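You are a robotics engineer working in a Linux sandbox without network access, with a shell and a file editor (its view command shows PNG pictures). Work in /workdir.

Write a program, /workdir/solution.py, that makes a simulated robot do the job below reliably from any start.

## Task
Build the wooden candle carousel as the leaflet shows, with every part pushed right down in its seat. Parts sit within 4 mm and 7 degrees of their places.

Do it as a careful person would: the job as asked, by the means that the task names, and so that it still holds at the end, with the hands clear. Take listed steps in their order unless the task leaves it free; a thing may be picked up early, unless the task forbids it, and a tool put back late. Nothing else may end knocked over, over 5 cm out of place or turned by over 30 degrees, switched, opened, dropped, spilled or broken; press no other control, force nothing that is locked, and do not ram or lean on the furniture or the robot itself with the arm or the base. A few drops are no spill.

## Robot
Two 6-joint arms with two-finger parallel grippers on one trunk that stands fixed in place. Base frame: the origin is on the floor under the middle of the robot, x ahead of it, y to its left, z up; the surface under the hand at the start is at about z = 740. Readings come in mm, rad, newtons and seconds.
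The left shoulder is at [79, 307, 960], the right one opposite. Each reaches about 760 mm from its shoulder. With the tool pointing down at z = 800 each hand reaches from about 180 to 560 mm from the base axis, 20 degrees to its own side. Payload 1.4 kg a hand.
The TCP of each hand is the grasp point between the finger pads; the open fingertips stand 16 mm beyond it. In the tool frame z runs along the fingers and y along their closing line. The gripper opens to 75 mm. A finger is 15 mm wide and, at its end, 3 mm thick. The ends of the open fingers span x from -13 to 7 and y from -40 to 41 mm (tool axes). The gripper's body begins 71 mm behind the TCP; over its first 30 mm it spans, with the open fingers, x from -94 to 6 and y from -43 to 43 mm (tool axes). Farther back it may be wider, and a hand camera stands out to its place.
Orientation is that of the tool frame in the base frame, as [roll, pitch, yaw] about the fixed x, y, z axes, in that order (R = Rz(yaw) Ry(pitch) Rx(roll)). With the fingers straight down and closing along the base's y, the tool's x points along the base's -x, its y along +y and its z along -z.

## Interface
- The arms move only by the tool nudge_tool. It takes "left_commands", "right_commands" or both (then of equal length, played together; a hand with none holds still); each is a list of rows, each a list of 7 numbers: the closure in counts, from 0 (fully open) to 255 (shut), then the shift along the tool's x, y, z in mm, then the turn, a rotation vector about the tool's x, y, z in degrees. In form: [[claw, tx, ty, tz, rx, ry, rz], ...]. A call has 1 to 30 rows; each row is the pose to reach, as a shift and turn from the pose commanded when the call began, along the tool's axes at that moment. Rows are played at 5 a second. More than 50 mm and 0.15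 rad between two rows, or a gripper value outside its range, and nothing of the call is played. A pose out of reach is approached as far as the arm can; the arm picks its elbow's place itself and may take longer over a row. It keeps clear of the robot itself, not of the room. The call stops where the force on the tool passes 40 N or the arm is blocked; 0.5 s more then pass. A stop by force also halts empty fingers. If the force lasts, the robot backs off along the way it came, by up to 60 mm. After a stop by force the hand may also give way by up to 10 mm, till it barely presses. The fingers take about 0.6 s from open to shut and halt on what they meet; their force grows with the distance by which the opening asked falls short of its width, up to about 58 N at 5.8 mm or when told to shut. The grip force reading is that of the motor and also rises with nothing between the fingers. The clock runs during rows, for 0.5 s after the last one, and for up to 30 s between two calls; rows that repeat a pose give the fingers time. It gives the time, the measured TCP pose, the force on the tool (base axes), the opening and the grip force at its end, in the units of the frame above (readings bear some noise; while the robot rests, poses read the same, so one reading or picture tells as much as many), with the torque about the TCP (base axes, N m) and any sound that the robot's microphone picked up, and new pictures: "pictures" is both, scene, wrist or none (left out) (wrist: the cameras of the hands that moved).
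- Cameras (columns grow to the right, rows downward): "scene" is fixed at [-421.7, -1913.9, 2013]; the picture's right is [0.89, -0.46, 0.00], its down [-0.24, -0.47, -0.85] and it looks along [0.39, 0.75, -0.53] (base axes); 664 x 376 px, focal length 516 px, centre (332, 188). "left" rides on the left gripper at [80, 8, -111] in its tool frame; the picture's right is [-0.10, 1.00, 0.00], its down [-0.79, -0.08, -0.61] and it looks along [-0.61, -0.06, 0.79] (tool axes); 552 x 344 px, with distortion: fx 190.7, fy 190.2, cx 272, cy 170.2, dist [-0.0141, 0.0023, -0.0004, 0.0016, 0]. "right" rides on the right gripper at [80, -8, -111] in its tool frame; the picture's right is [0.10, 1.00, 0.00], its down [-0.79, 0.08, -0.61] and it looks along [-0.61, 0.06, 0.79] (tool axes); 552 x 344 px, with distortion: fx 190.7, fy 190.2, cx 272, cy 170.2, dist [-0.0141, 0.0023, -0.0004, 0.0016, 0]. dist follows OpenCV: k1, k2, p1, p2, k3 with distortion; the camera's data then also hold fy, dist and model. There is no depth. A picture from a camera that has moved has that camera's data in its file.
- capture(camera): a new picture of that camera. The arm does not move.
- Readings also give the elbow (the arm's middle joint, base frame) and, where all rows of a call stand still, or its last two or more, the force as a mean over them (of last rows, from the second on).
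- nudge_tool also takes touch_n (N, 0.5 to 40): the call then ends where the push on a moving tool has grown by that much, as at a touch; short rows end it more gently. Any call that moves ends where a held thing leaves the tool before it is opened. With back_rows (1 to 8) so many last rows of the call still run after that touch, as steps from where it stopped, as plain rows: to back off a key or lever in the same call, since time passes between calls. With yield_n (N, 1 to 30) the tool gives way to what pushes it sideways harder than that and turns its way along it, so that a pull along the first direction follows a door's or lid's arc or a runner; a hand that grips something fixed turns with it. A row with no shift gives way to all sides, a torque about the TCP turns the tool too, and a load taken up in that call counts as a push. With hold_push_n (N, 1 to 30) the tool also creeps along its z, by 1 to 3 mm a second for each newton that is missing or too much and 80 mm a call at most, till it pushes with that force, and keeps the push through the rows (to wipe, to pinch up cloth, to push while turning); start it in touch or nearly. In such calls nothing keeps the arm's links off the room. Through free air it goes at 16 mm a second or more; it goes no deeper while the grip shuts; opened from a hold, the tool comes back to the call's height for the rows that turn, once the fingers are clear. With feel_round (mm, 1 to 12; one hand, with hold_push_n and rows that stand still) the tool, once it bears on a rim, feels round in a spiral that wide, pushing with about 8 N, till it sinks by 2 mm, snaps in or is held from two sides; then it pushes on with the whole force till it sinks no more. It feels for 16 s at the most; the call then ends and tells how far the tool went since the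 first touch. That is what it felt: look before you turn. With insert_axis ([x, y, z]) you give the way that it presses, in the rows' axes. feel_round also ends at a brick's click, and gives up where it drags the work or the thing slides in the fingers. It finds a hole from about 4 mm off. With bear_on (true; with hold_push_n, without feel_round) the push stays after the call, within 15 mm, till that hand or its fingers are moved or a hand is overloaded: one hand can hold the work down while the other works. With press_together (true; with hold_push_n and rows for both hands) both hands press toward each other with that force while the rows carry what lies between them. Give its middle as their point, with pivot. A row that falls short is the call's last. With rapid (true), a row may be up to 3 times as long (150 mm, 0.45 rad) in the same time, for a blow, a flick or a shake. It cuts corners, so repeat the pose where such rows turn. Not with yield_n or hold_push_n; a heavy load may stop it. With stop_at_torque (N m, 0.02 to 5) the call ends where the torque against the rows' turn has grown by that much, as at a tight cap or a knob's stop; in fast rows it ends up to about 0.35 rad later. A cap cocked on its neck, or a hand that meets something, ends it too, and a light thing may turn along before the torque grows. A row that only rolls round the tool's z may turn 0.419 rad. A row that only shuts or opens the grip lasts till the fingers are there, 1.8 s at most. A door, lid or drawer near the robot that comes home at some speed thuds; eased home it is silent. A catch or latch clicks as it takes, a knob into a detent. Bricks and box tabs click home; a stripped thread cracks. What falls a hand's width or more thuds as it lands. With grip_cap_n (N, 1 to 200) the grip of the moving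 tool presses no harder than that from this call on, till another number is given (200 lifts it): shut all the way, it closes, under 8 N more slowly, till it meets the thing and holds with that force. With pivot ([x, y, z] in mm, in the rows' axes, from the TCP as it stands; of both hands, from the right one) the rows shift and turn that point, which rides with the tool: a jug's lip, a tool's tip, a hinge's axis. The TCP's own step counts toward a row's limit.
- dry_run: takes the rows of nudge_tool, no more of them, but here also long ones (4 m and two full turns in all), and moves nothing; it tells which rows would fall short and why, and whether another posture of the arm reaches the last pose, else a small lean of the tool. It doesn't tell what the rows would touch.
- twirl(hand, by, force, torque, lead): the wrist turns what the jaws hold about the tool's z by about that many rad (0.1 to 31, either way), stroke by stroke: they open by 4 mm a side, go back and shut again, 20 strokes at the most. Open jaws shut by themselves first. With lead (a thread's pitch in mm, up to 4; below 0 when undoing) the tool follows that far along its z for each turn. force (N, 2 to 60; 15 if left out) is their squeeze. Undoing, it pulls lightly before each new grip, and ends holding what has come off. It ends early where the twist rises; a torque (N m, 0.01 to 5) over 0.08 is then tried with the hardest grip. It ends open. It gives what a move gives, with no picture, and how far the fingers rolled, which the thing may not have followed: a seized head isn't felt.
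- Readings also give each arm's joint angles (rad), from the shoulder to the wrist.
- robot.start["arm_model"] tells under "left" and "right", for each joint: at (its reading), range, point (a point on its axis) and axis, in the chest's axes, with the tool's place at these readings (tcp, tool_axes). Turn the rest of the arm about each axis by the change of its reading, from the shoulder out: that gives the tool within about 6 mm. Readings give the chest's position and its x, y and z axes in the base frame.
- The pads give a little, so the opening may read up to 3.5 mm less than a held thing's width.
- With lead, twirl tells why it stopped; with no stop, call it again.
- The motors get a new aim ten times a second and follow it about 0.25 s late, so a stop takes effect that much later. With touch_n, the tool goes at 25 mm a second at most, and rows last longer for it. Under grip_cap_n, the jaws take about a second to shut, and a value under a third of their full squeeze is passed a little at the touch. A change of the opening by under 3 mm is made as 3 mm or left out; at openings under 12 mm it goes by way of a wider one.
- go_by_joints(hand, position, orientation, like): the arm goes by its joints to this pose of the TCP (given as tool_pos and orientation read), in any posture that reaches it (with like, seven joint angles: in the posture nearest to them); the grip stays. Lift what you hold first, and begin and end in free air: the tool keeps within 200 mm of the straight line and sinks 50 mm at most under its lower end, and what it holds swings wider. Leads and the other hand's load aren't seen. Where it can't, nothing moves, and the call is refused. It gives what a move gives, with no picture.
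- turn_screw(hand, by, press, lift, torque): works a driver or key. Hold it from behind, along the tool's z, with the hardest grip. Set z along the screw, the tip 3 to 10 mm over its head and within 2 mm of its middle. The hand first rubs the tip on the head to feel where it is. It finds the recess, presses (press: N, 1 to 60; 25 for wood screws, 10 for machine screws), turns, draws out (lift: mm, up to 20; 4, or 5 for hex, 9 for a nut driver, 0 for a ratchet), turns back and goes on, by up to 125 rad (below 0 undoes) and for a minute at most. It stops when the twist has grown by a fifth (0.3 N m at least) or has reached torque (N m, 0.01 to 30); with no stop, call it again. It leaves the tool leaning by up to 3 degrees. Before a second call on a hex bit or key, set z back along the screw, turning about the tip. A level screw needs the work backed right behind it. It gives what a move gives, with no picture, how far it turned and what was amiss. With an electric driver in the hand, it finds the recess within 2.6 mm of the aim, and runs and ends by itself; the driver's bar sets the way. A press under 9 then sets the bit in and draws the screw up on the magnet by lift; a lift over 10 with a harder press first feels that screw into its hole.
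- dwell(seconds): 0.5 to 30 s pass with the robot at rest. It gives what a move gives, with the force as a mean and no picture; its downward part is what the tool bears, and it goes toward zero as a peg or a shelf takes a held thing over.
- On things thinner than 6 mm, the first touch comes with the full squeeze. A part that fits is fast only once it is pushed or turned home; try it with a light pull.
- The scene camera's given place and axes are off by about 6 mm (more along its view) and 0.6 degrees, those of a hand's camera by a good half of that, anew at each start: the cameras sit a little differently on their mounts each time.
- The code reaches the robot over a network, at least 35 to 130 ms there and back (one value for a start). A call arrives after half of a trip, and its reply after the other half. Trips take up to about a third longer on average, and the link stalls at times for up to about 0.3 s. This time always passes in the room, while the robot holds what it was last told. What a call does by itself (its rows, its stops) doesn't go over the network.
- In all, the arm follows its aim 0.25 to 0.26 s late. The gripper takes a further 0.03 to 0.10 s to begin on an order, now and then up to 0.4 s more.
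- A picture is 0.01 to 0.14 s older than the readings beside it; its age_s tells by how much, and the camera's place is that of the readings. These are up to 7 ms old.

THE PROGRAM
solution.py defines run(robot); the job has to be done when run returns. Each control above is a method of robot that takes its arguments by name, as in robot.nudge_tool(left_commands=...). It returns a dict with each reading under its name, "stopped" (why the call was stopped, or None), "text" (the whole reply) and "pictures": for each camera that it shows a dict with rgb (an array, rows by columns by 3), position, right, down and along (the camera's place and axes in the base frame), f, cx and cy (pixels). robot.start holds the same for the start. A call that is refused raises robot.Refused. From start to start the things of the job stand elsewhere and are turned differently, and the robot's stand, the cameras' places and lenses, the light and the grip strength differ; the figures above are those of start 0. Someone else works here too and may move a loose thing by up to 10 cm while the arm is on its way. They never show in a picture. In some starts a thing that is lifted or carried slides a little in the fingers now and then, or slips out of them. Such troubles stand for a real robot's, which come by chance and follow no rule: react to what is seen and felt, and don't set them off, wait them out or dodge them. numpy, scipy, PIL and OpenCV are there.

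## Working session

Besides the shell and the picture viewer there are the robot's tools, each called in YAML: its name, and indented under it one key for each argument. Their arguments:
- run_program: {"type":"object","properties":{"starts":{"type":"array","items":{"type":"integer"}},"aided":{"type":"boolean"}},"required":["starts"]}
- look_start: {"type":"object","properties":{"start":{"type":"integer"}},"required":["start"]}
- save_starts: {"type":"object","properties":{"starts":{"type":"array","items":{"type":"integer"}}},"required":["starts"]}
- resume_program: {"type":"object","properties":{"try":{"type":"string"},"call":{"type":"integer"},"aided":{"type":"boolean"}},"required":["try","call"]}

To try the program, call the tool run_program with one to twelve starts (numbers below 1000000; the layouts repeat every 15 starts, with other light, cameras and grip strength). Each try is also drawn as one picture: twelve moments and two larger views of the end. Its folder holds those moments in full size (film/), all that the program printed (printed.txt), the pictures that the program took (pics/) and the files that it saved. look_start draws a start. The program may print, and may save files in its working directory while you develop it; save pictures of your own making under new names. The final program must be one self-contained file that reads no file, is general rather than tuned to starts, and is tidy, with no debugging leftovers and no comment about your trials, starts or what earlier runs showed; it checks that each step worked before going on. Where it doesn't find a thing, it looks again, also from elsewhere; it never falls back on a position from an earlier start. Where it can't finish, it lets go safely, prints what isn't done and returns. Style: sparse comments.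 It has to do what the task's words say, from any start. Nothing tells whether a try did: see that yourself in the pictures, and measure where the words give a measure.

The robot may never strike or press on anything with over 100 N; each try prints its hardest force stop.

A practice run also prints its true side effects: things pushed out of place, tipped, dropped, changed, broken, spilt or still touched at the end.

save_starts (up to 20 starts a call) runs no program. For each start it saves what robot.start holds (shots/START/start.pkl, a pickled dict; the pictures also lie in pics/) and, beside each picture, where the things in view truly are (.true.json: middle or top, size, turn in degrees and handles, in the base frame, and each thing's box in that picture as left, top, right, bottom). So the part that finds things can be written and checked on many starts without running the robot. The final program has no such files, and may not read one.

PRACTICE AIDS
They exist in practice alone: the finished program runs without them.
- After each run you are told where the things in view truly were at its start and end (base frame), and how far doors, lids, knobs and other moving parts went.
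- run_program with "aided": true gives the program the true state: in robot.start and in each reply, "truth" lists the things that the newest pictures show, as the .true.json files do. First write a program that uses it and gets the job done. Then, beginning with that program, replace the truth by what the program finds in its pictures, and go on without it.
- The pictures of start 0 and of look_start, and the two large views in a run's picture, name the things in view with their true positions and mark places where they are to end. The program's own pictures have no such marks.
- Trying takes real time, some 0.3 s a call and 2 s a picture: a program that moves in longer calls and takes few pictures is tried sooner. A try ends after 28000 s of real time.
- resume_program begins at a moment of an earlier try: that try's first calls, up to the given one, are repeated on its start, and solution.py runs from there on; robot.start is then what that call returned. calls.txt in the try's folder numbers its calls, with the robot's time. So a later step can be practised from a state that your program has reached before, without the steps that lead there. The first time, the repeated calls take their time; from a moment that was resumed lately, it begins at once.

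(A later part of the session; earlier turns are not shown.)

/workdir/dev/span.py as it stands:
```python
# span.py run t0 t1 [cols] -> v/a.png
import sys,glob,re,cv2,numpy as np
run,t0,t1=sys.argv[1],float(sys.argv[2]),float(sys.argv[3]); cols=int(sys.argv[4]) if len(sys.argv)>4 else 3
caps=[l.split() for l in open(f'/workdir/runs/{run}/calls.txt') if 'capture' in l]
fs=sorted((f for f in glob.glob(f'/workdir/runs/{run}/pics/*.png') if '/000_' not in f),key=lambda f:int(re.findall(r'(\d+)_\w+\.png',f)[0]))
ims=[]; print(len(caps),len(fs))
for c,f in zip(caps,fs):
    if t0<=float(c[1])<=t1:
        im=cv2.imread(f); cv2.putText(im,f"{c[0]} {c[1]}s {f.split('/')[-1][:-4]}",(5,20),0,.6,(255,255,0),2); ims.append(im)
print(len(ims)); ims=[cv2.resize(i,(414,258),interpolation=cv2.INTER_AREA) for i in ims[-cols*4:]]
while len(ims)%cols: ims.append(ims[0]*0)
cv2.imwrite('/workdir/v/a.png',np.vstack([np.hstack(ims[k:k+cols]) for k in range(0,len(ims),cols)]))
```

```bash
cd /workdir; cat src/75_seat* src/80_job*
```

```text
# ---------------------------------------------------------------- seating

TRIES = 1.2 * np.array([(0, 0), (0, 0), (-1, 0), (1, 0), (0, 1), (0, -1), (-2, 0), (2, 0)])


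def towards(A, B, count):
    return list(moved(A, np.linspace(0, 1, count + 1)[1:, None] * offset(B, A)))


class Unfit(Trouble):
    """The thing can't be seated as it lies in the hand."""


class Fitting:
    """Brings the thing in one hand into a seat, while the other hand's camera watches from the side."""

    def __init__(self, job, thing, step, seat):
        self.job, self.world, self.thing, self.arm, self.step, self.seat = job, job.world, thing, thing.holder, step, seat
        self.holder, = job.mounted(step.holder)
        self.tip = TIPS.get(thing.part, ORIGIN)

    def goal(self, above=0.0):
        return shifted(self.holder.place @ self.seat, UP * above)

    def tool(self, place):
        return place @ inv(self.thing.local)

    def post_lookout(self, place):
        poses = self.tool(np.array([place, self.goal(), self.goal(self.step.lift)]))
        sights = apply(self.goal(4), (self.step.mouths[:, None] + 7 * ring(1, 1)).reshape(-1, 3))
        screens = [t.body for t in self.world.things if t.seat is not None]
        self.job.post_lookout(self.arm, np.r_[poses, poses[1:2] @ BACK], sights, screens)
        self.watch()

    def look(self):
        views = [arm.view() for arm in (self.arm.other, self.arm) if arm is self.arm or not is_parked(arm)]
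        guides = [t for part in self.step.guides for t in self.job.mounted(part) if t is not self.thing]
        return self.job.see(views, [self.thing, *guides])

    def watch(self):
        if self.job.has_lost(self.arm):
            raise Trouble("the thing has left the hand")
        scores = self.look()
        if scores.get(self.thing, 1) < 0.15 or scores.get(self.holder, 1) < self.holder.least:
            raise Trouble("the thing or its holder isn't where it should be")

    def ease_and_watch(self):
        self.arm.relax()
        self.world.loosen(self.thing, 0.4 * IN_HAND, sway(self.thing)[1])
        for pillar in self.job.mounted(PILLAR) * (self.thing.part is CROSSBAR):
            self.world.loosen(pillar, 0.3 * sway(pillar)[0])
        self.watch()

    def press(self, places, forces):
        """Leads the thing through these places, pushing with these forces."""
        places, forces = np.array([*places, places[-1]]), np.array([*forces, forces[-1]])
        Q, slack = self.arm.solve(self.tool(places), 2)
        k = slack > -0.005
        if not k[-1]:
            raise Trouble("out of reach")
        self.arm.follow(Q[k], (apply(places[k], self.tip), forces[k]))

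    def tried_off(self, k):
        side = unit(self.arm.place[:3, 1] * [1, 1, 0])
        return TRIES[k] @ [np.cross(side, UP), side]

    def line_up(self, point, mouth):
        """Holds a point of the thing just over a mouth, which is a pose that each look corrects."""
        arm, thing = self.arm, self.thing
        for look in range(4):
            T, before = shifted(mouth(), UP * 5) @ pose(-point), apply(thing.place, point)
            if not look or norm(offset(T, thing.place) * [0.005, 0.005, 0.003, 1, 1, 1]) > 0.045:
                arm.move(arm.line(self.tool(T), 8))
            arm.home_in(apply(thing.local, point), mouth()[:3, 3], 4, 0.4)
            #D self.where("   homed", mouth() @ pose(-point), point)
            if look == 3 or look and norm((apply(thing.place, point) - before) * [1, 1, 0.3]) < 2:
                return
            self.watch()
            #D self.where("   seen", mouth() @ pose(-point), point)

    def has_entered(self, point, mouth):
        """Looks whether a point of the thing has sunk into a mouth. If not, lifts it again."""
        self.ease_and_watch()
        #D self.where("   entered?", mouth() @ pose(-point), point)
        sunk_by = mouth()[:3, 3] - apply(self.thing.place, point)
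        if sunk_by[2] > 3 and norm(sunk_by[:2]) < 8:
            return True
        self.arm.move(self.arm.line(shifted(self.arm.place, UP * max(6 + sunk_by[2], 3)), 4))
        return False

    def slip_in(self):
        """Leans a peg so that its edge dips into the hole, slides it to the wall and stands it up."""
        arm, thing, (angle, lead, push) = self.arm, self.thing, PEGS[self.thing.part]

        def leaning(way, shift, by):
            return moved(self.goal(self.step.depth), np.r_[shift, np.cross(UP, way) * by])

        side = unit(self.tool(self.goal())[:3, 1] * [1, 1, 0])
        T = self.tool(np.array([leaning(s * side, UP * z - s * side * lead, angle) for s in (1, -1) for z in (5, -2)]))
        Q, slack = arm.solve(T)
        room = Room(self.world, arm)
        merit = np.min([room.fingers(T, arm.opening) + 4, room.body(T), room.links(Q), 100 * slack], 0).reshape(2, 2).min(1)
        way = side * (1, -1)[merit.argmax()]
        angle *= 0.6 if merit.max() < 3 else 1
        self.post_lookout(leaning(way, UP * 5, angle))
        for k in range(len(TRIES)):
            self.line_up(ORIGIN, lambda: leaning(way, self.tried_off(k) - way * lead, angle))
            level = self.goal(self.step.depth)[2, 3]
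            if arm.feel_down(thing.local[:3, 3], level - np.array([1, 3, 5])):
                off = self.tried_off(k) + UP * np.clip(thing.place[2, 3] - level, -3, 1)
                touching, dipped, upright, inside = (leaning(way, off + shift, by) for shift, by in (
                    (-way * lead, angle), (0.5 * way - 0.5 * UP, angle), (-2.5 * UP, 0), (-6.5 * UP, 0)))
                #D self.where("   touch", leaning(way, -way * lead, angle))
                self.press(towards(touching, dipped, 4), [0.18 * j * way - UP * push for j in range(1, 5)])
                #D self.where("   slid", leaning(way, ORIGIN, angle))
                self.press(towards(dipped, upright, 6) + towards(upright, inside, 2),
                           [0.12 * max(5 - j, 0) * way - UP * push for j in range(8)])
            if self.has_entered(ORIGIN, lambda: self.goal(self.step.depth)):
                return
        raise Trouble("the hole wasn't found")

    def peck(self, point, mouth):
        """Lowers a point of the thing into a mouth; where it doesn't sink, tries round about."""
        arm, thing = self.arm, self.thing
        for k in range(len(TRIES)):
            self.line_up(point, lambda: shifted(mouth(), self.tried_off(k)))
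            level = mouth()[2, 3]
            for depth in (3, 7):
                arm.lower(apply(thing.local, point), level - depth, 3)
                #D self.where("   sunk", mouth() @ pose(-point), point)
            if -4.5 < apply(thing.place, point)[2] - level < -1.8:
                self.press([shifted(thing.place, -UP * 2.5)], [-UP * 2.5])
                #D self.where("   pushed", mouth() @ pose(-point), point)
            if self.has_entered(point, mouth):
                return
        raise Trouble("the hole wasn't found")

    def check_pillars(self):
        """Looks afresh whether the pillars stand upright in their seats."""
        views = [arm.view() for arm in self.job.arms]
        leans = pose(UP * 12) @ turn(UP, np.arange(12) * np.pi / 6) @ turn(EX, 0.17) @ pose(-UP * 8)
        for pillar in self.job.mounted(PILLAR):
            seat, others = STEP_OF[PILLAR].seats[pillar.seat], self.world.bodies([pillar])
            _, upright = examine(PILLAR, self.holder.place @ seat, views, others, SEATED)
            T, leaning = max((examine(PILLAR, T, views, others, 2.5 * SEATED, False) for T in self.holder.place @ seat @ leans),
                             key=lambda fit: fit[1])
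            #D note("  pillar", round(upright, 2), round(leaning, 2), np.arccos(T[2, 2]) / DEG)
            if leaning > max(upright + 0.02, 0.42) and T[2, 2] < 0.995:
                self.job.lay(pillar, T)
                pillar.seat = None
                raise Trouble("a pillar leans")
            if self.thing.retries:
                self.world.put(pillar, seat, [0.4, 0.4, 0.4, 0.02, 0.02, 0], self.holder)

    def span_pillars(self):
        """Brings the crossbar, which is on the spindle, over the peg near the hand and then over the far one."""
        end = np.sign(inv(self.thing.local)[0, 3])
        pillars = sorted(self.job.mounted(PILLAR), key=lambda t: norm(t.middle - apply(self.thing.place, 78 * end * EX)))

        def on_peg(k):
            tip = apply(pillars[k].place, UP * 151)
            along = unit((tip - pillars[1 - k].place[:3, 3]) * [1, 1, 0]) * end * (-1) ** k
            return pose(tip, np.array([along, np.cross(UP, along), UP]).T) @ turn(EY, end * 11 / 156)

        self.peck(78 * end * EX, lambda: on_peg(0))
        self.peck(-78 * end * EX, lambda: on_peg(1))

    def enter(self):
        part = self.thing.part
        if part in PEGS:
            self.slip_in()
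        else:
            self.post_lookout(self.goal(self.step.depth + 5))
            if part is CROSSBAR:
                self.check_pillars()
            if part is VANE:
                self.peck(self.tip, self.goal)
            else:
                spindle, = self.job.mounted(SPINDLE)
                self.peck(ORIGIN, lambda: pose(apply(spindle.place, UP * 189), self.goal()[:3, :3]))
        if part is CROSSBAR:
            self.span_pillars()
        if part in PEGS or part is VANE:
            self.world.loosen(self.holder, [0, 0, 0, 0, 0, 0.1 * (self.holder.part in WHEELS)])
            self.world.pin(self.thing, self.holder, self.seat, [0.7, 0.7, 999, 99, 99, 99])

    def push_home(self):
        """Brings a thing that has entered its seat right down."""
        arm, thing, step = self.arm, self.thing, self.step
        if thing.place[2, 3] > self.goal(30)[2, 3]:
            arm.move(arm.line(self.tool(self.goal(6)), 8))
        for k in range(3):
            down = self.goal(-1.5)
            count = int(abs(thing.place[2, 3] - down[2, 3]) / 4) + 1
            rock = [moved(down, np.r_[0, 0, 0, 0.025 * k * d]) for d in (EX, EY, -EX, -EY)] * bool(k)
            with contextlib.suppress(Stopped):
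                self.press(towards(thing.place, down, count) + rock + [down] * 2,
                           [-UP * (1.5 + k)] * count + [-UP * step.push * (1 + 0.4 * k)] * (2 + len(rock)))
            #D self.where("   pressed", self.goal())
            self.ease_and_watch()
            #D self.where("   eased", self.goal())
            proud = thing.place[2, 3] - self.goal()[2, 3]
            if proud < 2 + 0.3 * k:
                return
        if proud > step.depth - 3:
            raise Trouble("it didn't go in")

    def release(self):
        """Lets go and sees whether the thing sits right."""
        job, world, thing = self.job, self.world, self.thing
        world.hand_over(thing, self.holder)
        world.loosen(thing, [0.7, 0.7, 1, 0.02, 0.02, 0.03 * bool(thing.part.turns)])
        thing.seat = min(job.free_seats(self.step), key=lambda k: norm((self.step.seats[k] - self.seat)[:3, 3]))
        thing.releases += 1
        job.let_go(self.arm, opening_for(thing.width))
        if self.look().get(thing, 1) < 0.3 and job.look_for(thing, []) and thing.seat is None:
            raise Trouble("it has left its seat")
        #D self.where("  released", self.goal())
        if not sits_in(thing, self.goal(), 2 + 0.5 * thing.releases):
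            thing.seat = None
            raise Trouble("it doesn't sit right")
        play = 0.4 + 0.6 * np.array(SWAY.get(thing.part, [0] * 6)[:3])
        world.pin(thing, self.holder, self.seat, np.r_[play, 0.02, 0.02, 0.05 if thing.part is VANE else 99])


def sits_in(thing, seat, slack):
    """Whether the thing stands in this seat, and is proud of it by no more than slack."""
    L = inv(seat) @ thing.place
    twisted = L[0, 0] < 0.97 if thing.part is VANE else abs(L[0, 0]) < 0.99 and thing.part is CROSSBAR
    return norm(L[:2, 3]) < (9 if seat[2, 3] > TABLE + 100 else 6) and -10 < L[2, 3] < slack and L[2, 2] > 0.985 and not twisted


class Fitter(Handler):
    """Knows the seats, and which of them are taken."""

    def mounted(self, part):
        return [t for t in self.world.all(part) if t.seat is not None or part is BASE]

    def free_seats(self, step):
        return [k for k in range(len(step.seats)) if all(t.seat != k for t in self.mounted(step.part))]

    def open_seats(self, step):
        """All ways in which a part could sit in a free seat, in its holder's frame, and their costs. Far seats come first."""
        holder, = self.mounted(step.holder)
        free = np.array([step.seats[k] for k in self.free_seats(step)])
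        near = -(holder.place @ free)[:, 0, 3] * (step.holder is BASE)
        return (free[:, None] @ step.turns).reshape(-1, 4, 4), np.repeat((near - near.min()) / 12, len(step.turns))

    def entered_seat(self, thing, step):
        """The free seat that the thing has entered, if any."""
        holder, = self.mounted(step.holder)
        depth = 16.6 - 78 * abs(thing.place[2, 0]) if step.part is CROSSBAR else step.depth
        for k in self.free_seats(step):
            if sits_in(thing, holder.place @ step.seats[k], depth - 3):
                turns = step.seats[k] @ step.turns
                return turns[np.argmax((holder.place @ turns)[:, :3, 0] @ thing.place[:3, 0])]

    def seat(self, thing, step):
        """Brings the thing in a hand to the seat that suits its grip best, pushes it home and lets go."""
        arm, (holder,) = thing.holder, self.mounted(step.holder)
        seat = self.entered_seat(thing, step)
        if seat is None:
            self.get_clear(arm)
            seats, cost = self.open_seats(step)
            cost = cost + self.goal_costs(arm, thing, holder.place @ seats, step)
            if not np.isfinite(cost).any():
                raise Unfit("no seat suits the grip")
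            fitting = Fitting(self, thing, step, seats[cost.argmin()])
            #D note("seat", thing.part.name, fitting.goal()[:3, 3], round(cost.min(), 1))
            self.approach(arm, fitting.tool(fitting.goal(step.lift)), fitting.goal()[:3, 3])
            if self.goal_costs(arm, thing, fitting.goal()[None], step, 0.02)[0] == np.inf:
                raise Trouble("the seat doesn't suit the grip any more")
            self.travel(arm, fitting.tool(fitting.goal(step.lift)))
            fitting.enter()
        else:
            fitting = Fitting(self, thing, step, seat)
            #D note("seat", thing.part.name, fitting.goal()[:3, 3], "engaged")
            fitting.post_lookout(thing.place)
        fitting.push_home()
        fitting.release()


# ---------------------------------------------------------------- the job

GOOD, FAIR = 5, 9
PATIENCE = 44


class Job(Fitter):
    """Works through the leaflet."""

    def __init__(self, robot):
        arms = [Arm(robot, side) for side in SIDES]
        arms[0].other, arms[1].other = arms[::-1]
        super().__init__(arms, None)
        self.effort, self.given_up, self.settled = collections.Counter(), set(), False

    def start(self):
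        views = survey(self.arms)
        for arm in self.arms:
            arm.cast = colour_cast([view for view in views if view.chain is arm])
        self.world = World(self.arms, calibrate(self.arms, views))
        self.take_stock(views)

    def loose(self, part):
        return [t for t in self.world.all(part) if t.seat is None]

    def burdens(self, thing):
        """The loose things that lie on this one."""
        raised = inv(shifted(thing.place, np.outer([5, 12, 20, 30], UP)))
        return [t for t in self.world.things if t is not thing and t.seat is None and t.part not in (BASE, RACK, BOARD)
                and norm(t.middle - thing.middle) < t.part.radius + thing.part.radius + 30
                and thing.part.gap(apply(raised @ t.place, coarse(t.part, 2.5))).min() < 0]

    def any_way_round(self, step):
        """The part's seats for every turn of the turntable or hub that holds it."""
        base, = self.mounted(BASE)
        if step.holder is BASE:
            seats, cost = self.open_seats(step) if self.free_seats(step) else (step.seats[0] @ step.turns, np.zeros(len(step.turns)))
            return base.place @ seats, cost
        wheel = STEP_OF[step.holder]
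        goals = ((base.place @ wheel.seats[0] @ wheel.turns[::2] @ step.seats[0])[:, None] @ step.turns[::2]).reshape(-1, 4, 4)
        return goals, np.zeros(len(goals))

    def best_of(self, things, planner, enough):
        """The cheapest plan for one of the things."""
        best = Plan(), None
        for thing in things:
            best = min(best, (planner(thing), thing), key=lambda b: b[0].cost + (b[1].failures * 1.5 if b[1] else 0))
            if best[0].cost < enough:
                break
        return best

    def direct(self, step, things, goals, cost, ignored=()):
        return self.best_of(things, lambda t: carry_plan(self.rooms([t, *ignored]), t, goals, cost, step), GOOD - 1)

    def indirect(self, step, things, ignored=()):
        goals, cost = self.any_way_round(step)
        riders = self.mounted(step.part) if step.holder is not BASE else []
        return self.best_of(things, lambda t: fetch_plan(self.rooms([t, *ignored]), self.rooms([t, *ignored, *riders]), t, goals, cost), 12)

    def fetch(self, plan, thing):
        thing.failures += 0.5
        self.take(plan, thing)
        self.set_down(plan.arm, thing, plan)

    def clear_away(self, things):
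        for thing in things:
            plan, _ = self.indirect(STEP_OF[thing.part], [thing])
            if plan.arm:
                return self.fetch(plan, thing) or True

    def advance(self, step):
        """Does the next thing that brings a part of this step nearer to its seat."""
        holder, = self.mounted(step.holder)
        loose = self.loose(step.part)
        for thing in loose:
            if self.entered_seat(thing, step) is not None:
                plan = carry_plan(self.rooms([thing]), thing, thing.place[None], 0)
                if plan.arm:
                    self.take(plan, thing, 0)
                    return self.seat(thing, step)
        free = sorted((t for t in loose if not self.burdens(t)), key=lambda t: t.failures + t.middle[0] / 500)
        if not free and self.clear_away(self.burdens(loose[0])):
            return
        free = free or loose
        seats, cost = self.open_seats(step)
        plan, thing = self.direct(step, free, holder.place @ seats, cost)
        #D note("direct", show(plan, thing))
        riders = self.mounted(step.part) if step.holder is not BASE else []
        if plan.cost > GOOD and step.holder is not BASE:
            spun, _ = self.direct(step, free, *self.any_way_round(step), riders)
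            #D note("spun", show(spun, _))
            if spun.cost < min(plan.cost - 2, FAIR):
                bearing = [np.arctan2(*(inv(holder.place) @ T)[1::-1, 3]) for T in [spun.goal, *holder.place @ seats]]
                angle = min(wrap(bearing[0] - np.array(bearing[1:])), key=abs)
                if abs(angle) > 0.15:
                    return self.spin(holder, holder if step.holder is HUB else self.mounted(SPINDLE)[0], angle)
        if plan.cost > FAIR + 4 * (thing.failures if thing else 0):
            detour, other = self.indirect(step, free)
            #D note("fetch", show(detour, other))
            if detour.arm and detour.cost < plan.cost + 8:
                return self.fetch(detour, other)
        if plan.arm:
            thing.failures += 1
            self.take(plan, thing)
            return self.seat(thing, step)
        self.make_room(step, free)

    def make_room(self, step, things):
        """Where no grasp suits: looks closer, drags one of the things nearer or clears a neighbour away."""
        for thing in things:
            if not thing.studied:
                return self.study(thing)
        for thing in things:
            cost, *plan = self.drag_plan(thing)
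            if cost < np.inf:
                return self.drag(thing, *plan)
        others = [t for t in self.world.things if t.seat is None and t.part in STEP_OF and 0 < norm(t.middle - things[0].middle) < 170]
        others = sorted(others, key=lambda t: norm(t.middle - things[0].middle))[:4]
        if not self.clear_away([t for t in others if self.indirect(step, things[:1], [t])[0].arm] or others[:2]):
            raise Trouble("no grasp")

    def recover(self, step, trouble):
        """Gets both arms clear, and deals with what a hand holds or has lost."""
        for arm in self.arms:
            arm.sync()
        for arm in self.arms:
            thing = self.held(arm)
            if thing is None:
                if arm.claw == 255 and arm.opening > 2:
                    self.let_go(arm, opening_for(arm.opening))
                self.get_clear(arm)
            elif self.has_lost(arm) or self.see([arm.view()], [thing]).get(thing, 1) < 0.15 and arm.opening < 2.5:
                self.world.put(thing, shifted(thing.place, UP * (TABLE + 10 - thing.middle[2])), ON_TABLE)
                self.get_clear(arm)
                self.look_for(thing, [], reach=220, fallen=True)
            elif isinstance(trouble, Caught):
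                self.put_down_anywhere(arm)
            elif isinstance(trouble, Unfit) or thing.retries > 2 or not step or thing.part is not step.part or not self.mounted(BASE):
                thing.retries = 0
                self.get_clear(arm)
                self.set_down(arm, thing)
            else:
                thing.retries += 1
                self.seat(thing, step)

    def next_step(self):
        """The first step that isn't done and can be."""
        for step in STEPS:
            if step.part.name not in self.given_up and self.free_seats(step):
                if all(part is step.part or part is BASE or not self.free_seats(STEP_OF[part]) for part in step.guides):
                    return step

    def inspect(self):
        """Looks from two sides whether all that was seated is still there."""
        for base in self.mounted(BASE):
            for arm in self.arms:
                T = self.viewpoint(arm, base.middle + UP * 90, 0, TABLE + 200)
                if T is not None:
                    self.travel(arm, T)
                    self.check(arm, base.middle)

    def build(self):
        trouble = None
        while True:
            step = self.next_step()
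            stage = step and (step.part.name, len(self.free_seats(step)))
            self.effort[stage] += 1
            if self.effort[stage] > PATIENCE:
                if step is None:
                    return
                self.given_up.add(step.part.name)
                continue
            try:
                if trouble or any(map(self.held, self.arms)):
                    last, trouble = trouble, None
                    self.recover(step, last)
                elif step is None:
                    self.inspect()
                    if self.next_step() is None:
                        return
                elif not self.mounted(BASE) or not self.loose(step.part):
                    self.effort[stage] += 4
                    self.search_table()
                elif step.part is SPINDLE and self.effort[stage] < 8 and not self.settled:
                    self.draw_near(*self.mounted(BASE))
                    self.settled = True
                else:
                    self.advance(step)
            except (Trouble, Stopped, ValueError, IndexError, cv2.error) as error:
                print(f"At {self.arms[0].reply['time']:.0f} s, {step.part.name if step else 'last look'}: {error}; planning anew.")
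                #D note("TROUBLE", repr(error) if not isinstance(error, (ValueError, IndexError)) else traceback.format_exc())
                trouble = error
            #D self.checkpoint()

    def put_down_anywhere(self, arm):
        """Lowers what the hand holds until it is about to touch, and lets go."""
        thing = self.held(arm)
        Q, slack = arm.solve(shifted(arm.place, np.outer(np.arange(0, 400, 4), -UP)))
        free = np.cumprod((self.room(arm).gaps(Q, arm.opening, thing) > 0) & (slack > 0.01)).sum()
        if free:
            arm.move(list(Q[:free]))
        self.world.hand_over(thing, None)
        self.let_go(arm, opening_for(thing.width))

    def finish(self):
        """Takes the hands clear and tells what isn't done."""
        for arm in self.arms * 2:
            with contextlib.suppress(Trouble, Stopped):
                if self.held(arm):
                    self.put_down_anywhere(arm)
                self.get_clear(arm)
                self.park(arm)
        missing = [f"{step.part.name} ({len(self.free_seats(step))})" for step in STEPS if self.free_seats(step)]
        print("Not done: " + ", ".join(missing) if missing else "The carousel is built.")


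def run(robot):
    job = Job(robot)
    try:
        job.start()
    except Stopped as error:
        return print("Nothing is done: the arms can't look over the table:", error)
    try:
        job.build()
    finally:
        job.finish()
```

```bash
cd /workdir; cat src/66_look*; cat dev/ed.py
```

```text
# ---------------------------------------------------------------- keeping things in sight

IN_HAND = np.array([2.5, 0.5, 2.5, 0.05, 0.15, 0.05])
SWAY = {HUB: (3, 3, 1, 0.025, 0.025, 0.08), TURNTABLE: (0.8, 0.8, 0.7, 0.02, 0.02, 0.08), CROSSBAR: (3, 3, 0.5, 0.01, 0.01, 0.02),
        SPINDLE: (0, 0, 0, 0.012, 0.012, 0), PILLAR: (0, 0, 0, 0.015, 0.015, 0), VANE: (0.5, 0.5, 0.5, 0.02, 0.02, 0.04)}
MOST_LEAN = {SPINDLE: 0.021, PILLAR: 0.03}
CLEARLY_SEEN = {VANE: 0.48, CROSSBAR: 0.48, HUB: 0.45}


def sway(thing):
    """How far a thing may shift and turn unnoticed in its holder, and about which of its points."""
    part = thing.part
    if isinstance(thing.holder, Arm):
        return IN_HAND, inv(thing.local)[:3, 3]
    if thing.holder is None:
        on_table = leeway(part) * [1, 1, 1, 1, 1, part.turns or thing.lies]
        return (np.array([4, 4, 2.5, 0.15, 0.15, 0.07]) if part is VANE else on_table), part.middle
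    return np.array(SWAY.get(part, (0.5, 0.5, 0.5, 0.02, 0.02, 0))), None


def is_between_pads(thing):
    pads = np.array([(x, 0, z) for x in (-10, -3, 4) for z in range(-16, 17, 4)])
    return thing.part.distance(apply(inv(thing.local), pads)).min() < 1


def is_alike(part, A, B):
    """Whether the part fills much the same room at both places."""
    return part.distance(apply(inv(A) @ B, part.corners)).max() < 3.5


class Watcher(Mover):
    """Keeps the world in step with the pictures."""

    def rate(self, views, things):
        """The share of the things' edges that the views bear out, how many they show, and the fit."""
        _, seen, fit = self.world.fit(things, views)
        return agreement(seen.reshape(1, -1, 2))[0] * ease(*things[0].body, views), seen[..., 0].sum(), fit

    def track(self, views, thing, spread, about, starts):
        """Searches about these places in its holder for one that suits the thing and its riders better."""
        world, arm = self.world, views[-1].chain
        group = [thing] + [t for t in world.things if t.holder is thing and thing.part not in WHEELS][:6]
        best = self.rate(views, group)[0] + 0.03, thing.local, world.P.copy()
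        world.loosen(thing, spread, about)
        for start in starts:
            thing.local = start
            J = np.kron(np.eye(2), arm.place[:3, :3]) @ world.relative(thing, arm)[1]
            doubt = J @ world.P @ J.T + np.diag(PICTURE_AGE[:6] ** 2)
            T = search([t.body for t in group], views, world.bodies(group), doubt, solids=None if thing.holder else [])
            leap, far = offset(T, thing.place), ramp(norm(apply(T, thing.part.middle) - thing.middle), 6, 25)
            own_share = moved(start, world.P[thing.columns] @ J.T @ np.linalg.solve(doubt, leap))
            thing.local = start @ inv(thing.place) @ T if thing.seat is None else own_share
            score = self.rate(views, group)[0]
            if score > 0.2 + 0.25 * far and (not isinstance(thing.holder, Arm) or is_between_pads(thing)):
                merit = score - min(0.002 * leap @ np.linalg.solve(doubt, leap), 0.1)
                best = max(best, (merit, thing.local, world.P), key=lambda b: b[0])
        _, thing.local, world.P = best

    def follow_turn(self, views, wheel):
        """Finds how far the turntable or the hub has turned, by its holes and its riders. Tells whether it has."""
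        group = [t for t in self.world.things if t.rides_on(wheel)]
        others, best = self.world.bodies(group), (0, 0)
        for middle in 0.26 * np.array([0, 1, -1, 2, -2, 3, -3, 4, -4]):
            T, angles = wheel.place @ turn(UP, middle), middle + np.linspace(-0.12, 0.12, 13)
            placed = [(t.part, T @ inv(wheel.place) @ t.place) for t in group]
            outlines = [Outline(view, *body, others + placed[:k] + placed[k + 1:], 1.5 if group[k] is wheel else 4, group[k] is wheel)
                        for view in views for k, body in enumerate(placed)]
            count = sum(len(o.P) for o in outlines)
            merit = likeness([o for o in outlines if len(o.P)], T, wheel.place @ turn(UP, angles), 0.7) * count / (count + 10)
            merit -= 0.1 * abs(angles) + 0.06 * ramp(abs(angles), 0.02, 0.1)
            if merit.max() > max(best[0], 0.3 if middle else 0.15):
                best = merit.max(), angles[merit.argmax()]
            if best[0] > 0.55:
                break
        #D if abs(best[1]) > 0.05: note("    turned", wheel.part.name, best[1] / DEG, best[0])
        if abs(best[1]) > 0.03:
            wheel.local = wheel.local @ turn(UP, best[1])
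            self.world.loosen(wheel, [0.3, 0.3, 0.3, 0.005, 0.005, 0.05])
            return True

    def see(self, views, things):
        """Takes in the views. Gives, for each thing in sight, the share of its edges that they bear out."""
        scores = {}
        for thing in sorted(things, key=lambda t: (len(t.holders), -t.part.radius)):
            spread, about = sway(thing)
            restless = thing.seat is not None and thing.part in (*WHEELS, SPINDLE, CROSSBAR, PILLAR)
            self.world.loosen(thing, spread * (0.3 if restless and thing.part is not PILLAR else 0.1), about)
            score, shown, fit = self.rate(views, [thing])
            if shown < 25 or any(scores.get(h, 1) < h.least for h in thing.holders):
                continue
            held = isinstance(thing.holder, Arm)
            for wider, limit in ((1, 1 if held else 0.5 + 0.15 * restless), (3, 0.4 * (held or restless) + 0.3 * (thing.holder is None))):
                if score < limit:
                    self.track(views, thing, spread * wider, about, [thing.local])
                    score, shown, fit = self.rate(views, [thing])
            if score > 0.25:
                self.world.update(*fit)
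                if thing.holder is None:
                    self.world.ground(thing)
                if restless and thing.part in MOST_LEAN:
                    self.world.confine(thing, MOST_LEAN[thing.part])
                if restless and thing.part in WHEELS and self.follow_turn(views, thing):
                    score, shown, fit = self.rate(views, [thing])
                    self.world.update(*fit)
            if score > 0.25 or shown > 40:
                scores[thing] = score
        #D self.seen(views, scores)
        return scores

    def check(self, arm, point, focus=None):
        """Looks at all things about the point, and finds again what isn't there."""
        if self.has_lost(arm):
            raise Trouble("the thing has left the hand")
        things = [t for t in self.world.things if norm((t.middle - point)[:2]) < t.part.radius + 90 or t is focus or t.holder is arm]
        views, posture = [arm.view()], [a.q for a in self.arms]
        scores = self.see(views, things)
        strict = CLEARLY_SEEN.get(focus and focus.part, 0.3) * bool(focus and focus.holder is None) / LEAST_SEEN
        lost = [t for t in scores if scores[t] < t.least * max(strict * (t is focus), 1)]
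        gone = focus in scores and self.turn_over(focus, views, scores[focus])
        for thing in [] if gone else lost:
            if not isinstance(thing.holder, Arm) and thing in self.world.things:
                thing.least *= 0.6
                gone |= self.look_for(thing, list(views), [t for t in lost if t.holder is None])
        if gone or any(norm(a.q - q) > 0.01 for a, q in zip(self.arms, posture)):
            raise Trouble("a thing had to be looked for")
        return scores

    def turn_over(self, thing, views, score):
        """Some parts look much the same when reversed. Tells whether the views show the thing to lie the other way round."""
        part, others = thing.part, self.world.bodies([thing])
        if thing.holder is not None or part not in REVERSED or not (part is VANE or thing.lies):
            return False
        T = thing.place @ REVERSED[part]
        if part is HUB:
            guesses = T @ turn(UP, np.arange(0, 60, 7.5) * DEG)
        else:
            guesses = T, shifted(T, UP * (TABLE - apply(T, part.corners)[:, 2].min()))
        fits = [examine(part, guess, views, others, leeway(part)) for guess in guesses]
        merit, twin = max(((share - oddness(part, T, others), T) for T, share in fits), key=lambda fit: fit[0])
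        #D if part is not VANE or merit > max(score + 0.06, 0.52): note("  twin", part.name, round(score, 2), round(merit, 2))
        if merit > max(score + 0.06, 0.52):
            self.lay(thing, twin)
            return True
        return False

    def view_of(self, point, k, floor):
        """A picture of the point from one of several sides."""
        arms = sorted(self.arms, key=lambda arm: norm(arm.points[0] - point))
        for arm in arms[::-1] if k % 3 == 0 else arms:
            T = self.viewpoint(arm, point, 0.6 * (-1) ** k, floor)
            if T is not None:
                with contextlib.suppress(Trouble):
                    self.travel(arm, T)
                    return arm.view()
        return self.arms[k % 2].view()

    def study(self, thing):
        """Looks at a loose thing from two sides."""
        thing.studied = True
        views = [self.view_of(thing.middle, k, TABLE + 110) for k in (1, 2)]
        self.track(views, thing, 1.5 * sway(thing)[0], sway(thing)[1], [thing.local] * 2)
        score = self.see(views, [thing]).get(thing, 1)
        if not self.turn_over(thing, views, score) and score < 0.4:
            self.look_for(thing, views, reach=180)

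    def look_for(self, thing, views, unsure=(), reach=130, fallen=False):
        """Finds a thing that isn't where it was thought to be, or else forgets it. Tells whether it had moved."""
        world, part, centre = self.world, thing.part, thing.middle
        group = [t for t in world.things if t.rides_on(thing)]
        floor = max(apply(t.place, t.part.corners)[:, 2].max() for t in group) + 50
        shown = []
        #D note("look for", part.name, centre)
        for k, enough in enumerate((0.58, 0.52, 0.45, 0.38)):
            if k:
                views.append(self.view_of(centre, k, max(floor, TABLE + 110)))
                scores = {} if fallen else self.see(views[-1:], thing.holders + [thing])
                for holder in thing.holders:
                    if scores.get(holder, 1) < holder.least:
                        return self.look_for(holder, views, unsure)
                shown += [scores[t] for t in scores if t is thing]
                if scores.get(thing, 0) > enough - 0.15 * bool(thing.holder):
                    return False
            if views and (thing.holder is None or k > 1):
                known = world.bodies(group + list(unsure))
                relief = Relief(views, centre[:2] - reach - part.radius, centre[:2] + reach + part.radius)
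                for body in known:
                    relief.erase(*body)
                for T, score in find(relief, part, 1, known, centre, reach):
                    #D note("  found", k, round(score, 2), apply(T, part.middle))
                    if score > 0.38 and thing.holder is None and is_alike(part, T, thing.place):
                        return False
                    if score > enough:
                        if len(group) > 1 and T[:3, 0] @ thing.place[:3, 0] < 0:
                            T = T @ turn(UP, np.pi)
                        self.lay(thing, T)
                        self.see(views[-1:], group)
                        return True
        if thing.seat is not None and max(shown, default=1) > 0.17:
            return False
        #D note("  forgotten")
        world.things = [t for t in world.things if t not in group]
        return True

    def lay(self, thing, T):
        """Takes in that the thing lies here."""
        world, k = self.world, seat_at(thing.part, T, self.world.bodies())
        thing.seat, thing.holder, thing.local, thing.least = None, None, T, LEAST_SEEN
        world.put(thing, T, sway(thing)[0] * [1, 1, 0.6, 0.5, 0.5, 1])
        if k is not None:
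            holder, step = world.things[k], STEP_OF[thing.part]
            world.put(thing, inv(holder.place) @ T, SEATED * [1, 1, 1, 1, 1, bool(thing.part.turns)], holder)
            if holder.part is step.holder:
                thing.seat = int(np.argmin([norm((seat - thing.local)[:3, 3]) for seat in step.seats]))
        if len(world.clutter):
            near = cKDTree(apply(T, coarse(thing.part, 4))[:, :2]).query(world.clutter[:, :2], distance_upper_bound=15)[0] < 15
            world.clutter = world.clutter[~near | (world.clutter[:, 2] > TABLE + 45)]

    def take_stock(self, views):
        """Adds the parts of the kit that aren't yet known, and all else on the table as clutter."""
        world = self.world
        for part, T, _ in find_kit(views, world.bodies(), {p: count - len(world.all(p)) for p, count in KIT.items()}):
            self.lay(world.add(part, T), T)
        world.clutter = find_clutter(views, world.bodies())
        across = [t.middle[1] for t in world.things] + list(world.span)
        world.span = max(min(across), -620), min(max(across), 620)

    def search_table(self):
        """Looks over the whole table once more, from other places."""
        views = []
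        for arm in self.arms:
            poses = moved(survey_poses(arm), RANDOM.normal(size=(len(SURVEY), 6)) * [20, 20, 5, 0.05, 0.05, 0.15])
            Q, slack = arm.solve(poses)
            for T in poses[(slack > 0.05) & (Room(self.world, arm, spacing=5).gaps(Q, arm.opening, self.held(arm)) > 15)]:
                with contextlib.suppress(Trouble):
                    self.travel(arm, T)
                    views.append(arm.view())
        for thing in self.world.things[::-1]:
            if thing.holder is None and examine(*thing.body, views, self.world.bodies([thing]), leeway(thing.part))[1] < 0.25:
                self.world.things = [t for t in self.world.things if not t.rides_on(thing)]
        self.take_stock(views)
def sub(f,a,b,n=1):
    import glob
    f=glob.glob('/workdir/src/'+f+'*')[0]; s=open(f).read(); assert s.count(a)>=1,(f,a); assert n==0 or s.count(a)==n,(f,a,s.count(a)); open(f,'w').write(s.replace(a,b))
def cut(f,a,b,new):
    import glob
    f=glob.glob('/workdir/src/'+f+'*')[0]; s=open(f).read(); assert s.count(a)==1,(f,a,s.count(a)); i=s.index(a); j=s.index(b,i+len(a)) if b else len(s); open(f,'w').write(s[:i]+new+s[j:])
```

```bash
cd /workdir; grep -n "" runs/043_start128/calls.txt | awk '{print}' | grep -E " 17(0[0-9]|1[0-9]|2[0-2])\.[0-9]" | cut -c1-330 | head -30; cat src/12_motion.py; sed -n 1,97p src/15_parts.py
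```

```text
1245:1245 1700.3 s nudge_tool
1246:1246 1700.3 s capture
1247:1247 1701.8 s nudge_tool
1248:1248 1701.9 s capture
1249:1249 1703.8 s nudge_tool
1250:1250 1704.8 s nudge_tool
1251:1251 1705.8 s nudge_tool
1252:1252 1706.8 s nudge_tool
1253:1253 1707.7 s nudge_tool
1254:1254 1708.7 s nudge_tool
1255:1255 1710.1 s nudge_tool
1256:1256 1712.8 s nudge_tool
1257:1257 1717.0 s nudge_tool
1258:1258 1718.0 s nudge_tool
1259:1259 1719.2 s nudge_tool
1260:1260 1720.7 s nudge_tool
1261:1261 1720.8 s capture

# The joints are springs with friction: N mm per rad, and how far they trail their aim, bare and for each N m.
STIFFNESS = np.array([80, 80, 80, 10, 10, 10]) * 1e3
DRAG = np.array([4.2, 4.6, 4, 8.2, 7.5, 6.2]) * 1e-3
DRAG_BY_LOAD = np.array([0, 1.35, 0.8, 1.5, 0, 0]) * 1e-3
STEP_SPREAD = np.array([1.5, 3.5, 3.5, 3.3, 2.3, 3]) * 1e-3
OPEN = 75.0


class Stopped(Exception):
    pass


class Arm(Chain):
    """Moves one arm by its joints."""

    def __init__(self, robot, side):
        super().__init__(robot.start, side)
        self.robot, self.other, self.claw = robot, None, 0
        self.q = self.aim = self.motor_angles(robot.start)
        self.play, self.bias, self.load = np.zeros(6), np.zeros(6), np.zeros(6)
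        self.read(robot.start)

    @property
    def place(self):
        return self.hand(self.q, self.play, load=self.load)

    def drag(self, q):
        return DRAG + DRAG_BY_LOAD * abs(self.weight_torque(q))

    def read(self, reply):
        q = self.motor_angles(reply)
        if abs(q - self.q).max() > 8e-4:
            lag, band = q - self.aim - self.bias, 1.5 * self.drag(q)
            self.q, self.play = q, np.tanh(lag / 0.002)
            self.load = (lag - np.clip(lag, -band, band)) * STIFFNESS / 1000
        self.opening, self.reply = reply[self.side + "_grip_width"], reply

    def send(self, aims, claws=None, **options):
        claws = np.broadcast_to(self.claw if claws is None else claws, len(aims))
        steps = [self.path(pair, 44) for pair in itertools.pairwise([self.aim, *aims])]
        aims, claws = np.concatenate(steps), np.repeat(claws, [len(s) for s in steps])
        for k in range(0, len(aims), 30):
            T = inv(self.fk(self.aim)) @ self.fk(aims[k:k + 30])
            rows = np.c_[claws[k:k + 30], T[:, :3, 3], rotvec(T[:, :3, :3]) / DEG]
            try:
                reply = self.robot.nudge_tool(**{self.side + "_commands": rows.tolist()}, **options)
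            except self.robot.Refused as refusal:
                raise Stopped(str(refusal)) from refusal
            self.aim, self.claw = aims[k:k + 30][-1], claws[k:k + 30][-1]
            self.read(reply)
            self.other.read(reply)
            if reply["stopped"]:
                self.aim = self.q
                raise Stopped(reply["stopped"])

    def lead(self, Q):
        """Aims that make the joints follow Q in spite of their friction."""
        at, sense, aims = self.q, np.zeros(6), []
        for q, drag in zip(Q, self.drag(np.array(Q))):
            go = abs(q - at) > 1.5e-3
            at, sense = np.where(go, q, at), np.where(go, np.sign(q - at), sense)
            aims.append(q + sense * drag - self.bias)
        return np.array(aims), sense

    def follow(self, Q, push=None, claws=None, **options):
        """Goes along motor angles, a row each. push is the force (N) on a point that each row adds."""
        aims, sense = self.lead(Q)
        if push is not None:
            extra = np.array([self.jacobian(q, p)[:3].T @ f / STIFFNESS for q, p, f in zip(Q, *push)])
            aims = aims + extra * next((s for s in (1, 0.8, 0.6, 0.4, 0.2) if self.allows(aims + s * extra)), 0)
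        self.send(aims, claws, **options)
        return sense

    def allows(self, Q):
        T = self.fk(Q)
        return self.ik(T)[1].min() > 0.003 - 0.1 * (Q[:, 2].min() < 0.6) and CHEST.distance(apply(T, BODY_TIPS)).min() > 2

    def path(self, corners, step):
        """Rows through these motor angles."""
        rows = []
        for a, b in itertools.pairwise(corners):
            T = self.fk(np.linspace(a, b, 21))
            d = offset(T[1:], T[:-1])
            count = int(20 * max(norm(d[:, :3]).max() / step, norm(d[:, 3:]).max() / min(0.13, step / 300))) + 1
            rows += list(np.linspace(a, b, count + 1)[1:])
        return rows

    def line(self, T, step):
        """Motor angles along the straight way to T."""
        start = self.place
        d = offset(T, start)
        count = int(max(norm(d[:3]) / step, norm(d[3:]) / min(0.1, step / 100))) + 1
        Q, slack = self.solve(moved(start, np.linspace(0, 1, count + 1)[1:, None] * d), 2)
        if slack.min() < min(self.ik(self.fk(self.q))[1], 0) - 0.02:
            raise Stopped("out of reach")
        return list(Q)

    def move(self, Q):
        """Goes through free air, and learns from where it ends how the joints lie off their aims."""
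        start = self.q
        sense = self.follow([*Q, Q[-1]])
        miss = self.q - Q[-1]
        if abs(miss).max() > 0.1:
            raise Stopped("the arm fell short")
        if abs(miss).max() > 0.024:
            #D note("  resync", self.side, miss / DEG, self.q / DEG)
            self.sync()
            self.follow([Q[-1]] * 3)
        else:
            sure = (abs(Q[-1] - start) > 0.02) & (sense == np.sign(Q[-1] - start))
            self.bias = np.clip(self.bias + sure * (0.25 * np.clip(miss, -0.01, 0.01) - 0.1 * self.bias), -0.009, 0.009)

    def step(self, change):
        """Moves some joints a little, while friction holds the others, and learns from how far they got."""
        start, sense = self.q, np.sign(change)
        self.send([start + change + sense * self.drag(start) - self.bias] * 2)
        stuck = abs(self.q - start) < 0.2 * abs(change)
        miss = np.where(stuck, -sense * np.clip(abs(change), 0.002, 0.005), 0.6 * abs(sense) * (self.q - start - change))
        self.bias = np.clip(self.bias + np.clip(miss, -0.005, 0.005), -0.016, 0.016)

    def home_in(self, point, target, height, tolerance):
        """Brings a point of the tool to where the shoulder alone would lower it, by about height, onto target."""
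        for _ in range(9):
            p = apply(self.place, point)
            J = self.jacobian(self.q, p)[:3]
            level = (J - np.outer(J[:, 1], J[2] / J[2, 1]))[:2].T
            levers = norm(level) + 1e-6
            pairs = [list(pair) for pair in itertools.combinations((0, 2, 3, 4), 2)]
            joints = [1] + min(pairs, key=lambda k: (STEP_SPREAD[k] * levers[k] + 40 / levers[k]).sum()
                               / (abs(np.linalg.det(unit(level[k]))) + 1e-6))
            change = np.zeros(6)
            change[joints] = np.linalg.solve(J[:, joints], target - p)
            miss, sink = change * levers, -change[1] * J[2, 1]
            change[abs(miss) < tolerance] = 0
            if height and sink < 0.35 * height:
                change[:] = 0
            if abs(sink - height) > 1.2 + 0.3 * height:
                change[1] = (height - sink) / J[2, 1]
            if not change.any():
                break
            self.step(change)
        #D note("    home_in", _, miss, sink)

    def lower(self, point, height, rows):
        """Brings a point of the tool to this height by the shoulder alone, so that friction holds the other joints."""
        p = apply(self.place, point)
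        change = (height - p[2]) / self.jacobian(self.q, p)[2, 1]
        turns = np.r_[np.arange(rows) + 1, rows] / rows * change + np.sign(change) * self.drag(self.q)[1]
        self.send(self.q - self.bias + np.outer(turns, np.eye(6)[1]))

    def feel_down(self, point, heights):
        """Lowers a point of the tool to these heights until the other joints give way. Tells whether they have."""
        start = self.q
        for height in heights:
            self.lower(point, height, 2)
            if norm(self.jacobian(self.q, apply(self.place, point))[:3] @ ((self.q - start) * [1, 0, 1, 1, 1, 1])) > 0.3:
                return True
        return False

    def relax(self):
        self.send([self.q - self.bias] * 2)

    def sync(self):
        """Makes the robot's aim the pose that the arm is in."""
        q, T = self.q, self.fk(self.q)
        with contextlib.suppress(self.robot.Refused):
            self.read(self.robot.go_by_joints(hand=self.side, position=T[:3, 3].tolist(),
                                              orientation=Rotation.from_matrix(T[:3, :3]).as_euler("xyz").tolist()))
            self.aim, self.bias, self.load = q, np.zeros(6), np.zeros(6)

    def grip(self, opening, force=None, rows=1):
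        claw = 255 * (1 - np.clip(opening, 0, OPEN) / OPEN)
        self.send([self.aim] * rows, claw, **({} if force is None else {"grip_cap_n": force}))

    def view(self):
        picture = self.robot.capture(camera=self.side)["pictures"][self.side]
        return View(picture, self, self.q, self.play, self.opening)

# ---------------------------------------------------------------- the kit

def slab(x, y, height, corner):
    cuts = (0, corner), (0.3 * corner, 0.3 * corner), (corner, 0)
    return Block([(sx * (x - a), sy * (y - b), z) for sx in (-1, 1) for sy in (-1, 1) for a, b in cuts for z in (0, height)])


def spokes(count, radius, z):
    return [turn(UP, 2 * np.pi * k / count) @ pose([radius, 0, z]) for k in range(count)]


class Part(Shape):
    """A shape of the kit. It looks the same in so many turns about z (0 for a round one)."""

    def __init__(self, name, turns, solids, holes=()):
        super().__init__(solids, holes)
        self.name, self.turns = name, turns


CUPS = [pose([x, y, 30.5]) for x in (-49.5, 49.5) for y in (-58, 58)]
PILLAR_HOLES, TREE_HOLES, VANE_HOLES = spokes(2, 78, 20), spokes(3, 34, 8.5), spokes(6, 21, 14.7)
BOARD_HOLES = [pose([48 * k - 120, -13, 24]) for k in range(6)]
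BLADE = pose([0, 0, 7.35]) @ turn(EX, 30 * DEG)

BASE = Part("base", 2, [Round([(98, 0), (98, 20)]), Round([(8.9, 20), (8.9, 35.5)])]
            + [Round([(10, 20), (10, 30.5)], at=c[:2, 3]) for c in CUPS],
            [round_hole([0, 0, 35.5], 4.2)] + [round_hole(h[:3, 3], 6) for h in PILLAR_HOLES]
            + [round_hole(c[:3, 3], 7.4) for c in CUPS])
SPINDLE = Part("spindle", 0, [Round([(3.9, 0), (3.9, 186), (2.7, 189)]), Round([(8.9, 34.7), (8.9, 38.8)])])
TURNTABLE = Part("turntable", 3, [Round([(50, 8.3), (50, 8.5)], WHITE), Round([(50, 0), (50, 8.3)]), Round([(11.9, 8.5), (11.9, 27)])],
                 [round_hole([0, 0, 27], 4.2)] + [round_hole(h[:3, 3], 3.4, WHITE) for h in TREE_HOLES])
TREE = Part("tree", 0, [Round([(3.15, 0), (3.15, 8)]), Round([(7.7, 8), (7.7, 13)]), Round([(13, 13), (8, 28.5)], GREEN),
                        Round([(10.6, 28.5), (5.4, 43.7)], GREEN), Round([(7.7, 43.7), (1, 62)], GREEN)])
PILLAR = Part("pillar", 0, [Round([(5.7, 0), (5.7, 14)]), Round([(8.9, 14), (8.9, 24), (7.1, 27)]),
                            Round([(7.1, 27), (8.8, 30), (7.1, 33.5)]), Round([(7.1, 33.5), (8.9, 43), (8.9, 101), (7, 112)]),
                            Round([(7, 112), (8.6, 115.5), (7, 118.5)]), Round([(7, 118.5), (8.8, 122), (8.8, 134.4)]),
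                            Round([(4.9, 134.4), (4.9, 149), (3.6, 151)])])
CANDLE = Part("candle", 0, [Round([(6.85, 0), (6.85, 62), (2.5, 69)], RED)])
CROSSBAR = Part("crossbar", 2, [slab(92, 12, 14, 8)],
                [round_hole([x, 0, 14], r) for x, r in ((-78, 5.3), (0, 4.75), (78, 5.3))])
HUB = Part("hub", 6, [Round([(29, 0), (29, 14.7)], RED), Round([(9, 14.7), (9, 23.7), (4.9, 28)]),
                      Round([(4.9, 28), (6.9, 33.4), (3.7, 39)])], [square_hole(h, 8, RED) for h in VANE_HOLES])
VANE = Part("vane", 1, [box((-3.75, 3.75), (-3.75, 3.75), (-14, 0)), box((-3.75, 45.7), (-4.73, 4.73), (0, 12.7)),
                        Block(apply(BLADE, [(x, s * w, z) for x, w in ((30, 8.1), (84.2, 20.2), (90.2, 13.2))
                                            for s in (-1, 1) for z in (-1.5, 1.5)]))])
BOARD = Part("board", 1, [slab(146, 31, 24, 3)], [square_hole(h, 8.5) for h in BOARD_HOLES])
RACK = Part("rack", 1, [slab(126, 52, 24, 3)], [round_hole([x, -30, 24], 3.5) for x in (-52, 0, 52)])
STORED = {SPINDLE: (RACK, [pose([0, y, 4]) for y in (-30, 30)]),
          PILLAR: (RACK, [pose([x, y, 10]) for x in (-52, 52) for y in (-30, 30)]),
          CANDLE: (RACK, [pose([x, y, 4]) for x in (-104, 104) for y in (-30, 30)]),
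          VANE: (BOARD, [turn(UP, a) @ h @ pose(UP * 1.7) @ turn(UP, b * DEG)
                         for h in BOARD_HOLES for a in (0, np.pi) for b in (-90, 90)])}
KIT = {BASE: 1, RACK: 1, BOARD: 1, SPINDLE: 1, PILLAR: 2, CANDLE: 4, TURNTABLE: 1, HUB: 1, TREE: 3, CROSSBAR: 1, VANE: 6}


def resting(part, up, above=0.0):
    """The part on the table, with this one of its directions upward."""
    up = unit(up)
    T = pose(R=rotation(unit(np.cross(up, UP) + 1e-9 * EX) * np.arccos(up[2]))) @ pose(-part.middle)
    return shifted(T, UP * (TABLE + above - apply(T, part.corners)[:, 2].min()))


ON_BLADE, ON_SIDE, ON_BACK = np.array([(-0.213, -0.489, 0.846), (0.139, -0.988, 0.069), (0, 0.27, -0.96)])
REVERSED = {part: pose(UP * z) @ turn(EX, np.pi)
            for part, z in ((VANE, 13.7), (HUB, 14.7), (TURNTABLE, 8.5), (PILLAR, 150), (CANDLE, 65), (SPINDLE, 189))}
LYING = {TREE: (1, 0, -0.14), CANDLE: EX, PILLAR: EX, SPINDLE: (1, 0, 0.035)}
TIPS = {VANE: np.array([0, 0, -14.0])}


class Step:
    """A step of the leaflet: the seats of a part in its holder, how far it travels into them, and the last push (N)."""

    def __init__(self, part, holder, seats, depth, push, guides):
        self.part, self.holder, self.seats, self.depth, self.push, self.guides = part, holder, seats, depth, push, guides
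        count = {CROSSBAR: 2, VANE: 1}.get(part, 36)
        self.turns, self.lift = turn(UP, 2 * np.pi * np.arange(count) / count), depth + 16
        more = {TURNTABLE: [UP * 27], CROSSBAR: [(-78, 0, 16.6), (78, 0, 16.6)]}.get(part, [])
        self.mouths = np.array([TIPS.get(part, ORIGIN) + UP * depth, *more])


def sunk(holes, depth):
    return [hole @ pose(-UP * depth) for hole in holes]


STEPS = [Step(SPINDLE, BASE, [pose(UP * 4.3)], 31.2, 7, [BASE]),
         Step(TURNTABLE, BASE, [pose(UP * 43.2)], 150, 4, [BASE, SPINDLE]),
         Step(TREE, TURNTABLE, sunk(TREE_HOLES, 8), 8, 6, [BASE, TURNTABLE, SPINDLE, TREE]),
         Step(PILLAR, BASE, sunk(PILLAR_HOLES, 14), 14, 8, [BASE]),
         Step(CANDLE, BASE, sunk(CUPS, 10.5), 10.5, 8, [BASE]),
         Step(CROSSBAR, BASE, [pose(UP * 140.4)], 53, 7, [BASE, SPINDLE, PILLAR]),
         Step(HUB, BASE, [pose(UP * 172)], 21.3, 5, [BASE, SPINDLE, CROSSBAR]),
         Step(VANE, HUB, VANE_HOLES, 14, 5, [BASE, HUB, VANE])]
STEP_OF = {step.part: step for step in STEPS}
PEGS = {SPINDLE: (0.15, 1.8, 3), TREE: (0.17, 1.4, 2), PILLAR: (0.15, 2, 3), CANDLE: (0.15, 2, 2.5)}  # lean, lead (mm), push (N)
WHEELS = TURNTABLE, HUB
BUILT = {s.part: (s.holder, [seat @ T for seat in s.seats for T in s.turns[:36 // s.part.turns if s.part in WHEELS else 1]]) for s in STEPS}
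```

```bash
cd /workdir; export OMP_NUM_THREADS=1 OPENBLAS_NUM_THREADS=1; cat runs/043_start133/printed.txt | head -20; cat runs/043_start113/printed.txt | head -12; python3 dev/span.py 043_start133 1500 1640 4; cp v/a.png v/a133.png; python3 dev/span.py 043_start113 1640 1730 4; cp v/a.png v/a113.png
```

```text
At 980 s, crossbar: a thing had to be looked for; planning anew.
At 1273 s, hub: the grasp doesn't suit; planning anew.
At 1296 s, hub: a thing had to be looked for; planning anew.
At 1330 s, hub: the seat doesn't suit the grip any more; planning anew.
At 1558 s, vane: a thing had to be looked for; planning anew.
At 1634 s, vane: a thing had to be looked for; planning anew.
At 2101 s, vane: the grasp doesn't suit; planning anew.
At 2114 s, vane: the grasp doesn't suit; planning anew.
At 2123 s, vane: the grasp doesn't suit; planning anew.
At 2174 s, vane: a thing had to be looked for; planning anew.
At 2183 s, vane: the grasp doesn't suit; planning anew.
At 2192 s, vane: the grasp doesn't suit; planning anew.
At 2270 s, vane: the fingers missed; planning anew.
At 2277 s, vane: the grasp doesn't suit; planning anew.
At 2292 s, vane: the grasp doesn't suit; planning anew.
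At 2309 s, vane: the grasp doesn't suit; planning anew.
At 2316 s, vane: the grasp doesn't suit; planning anew.
At 2320 s, vane: the grasp doesn't suit; planning anew.
At 2329 s, vane: the grasp doesn't suit; planning anew.
At 2338 s, vane: the grasp doesn't suit; planning anew.
At 442 s, tree: the seat doesn't suit the grip any more; planning anew.
At 443 s, tree: no seat suits the grip; planning anew.
At 1740 s, vane: a thing had to be looked for; planning anew.
At 1757 s, crossbar: no grasp; planning anew.
At 1759 s, crossbar: no grasp; planning anew.
At 1761 s, crossbar: no grasp; planning anew.
At 1763 s, crossbar: no grasp; planning anew.
At 1764 s, crossbar: no grasp; planning anew.
At 1766 s, crossbar: no grasp; planning anew.
At 1768 s, crossbar: no grasp; planning anew.
At 1769 s, crossbar: no grasp; planning anew.
At 1771 s, crossbar: no grasp; planning anew.
442 442
23
553 553
9
```

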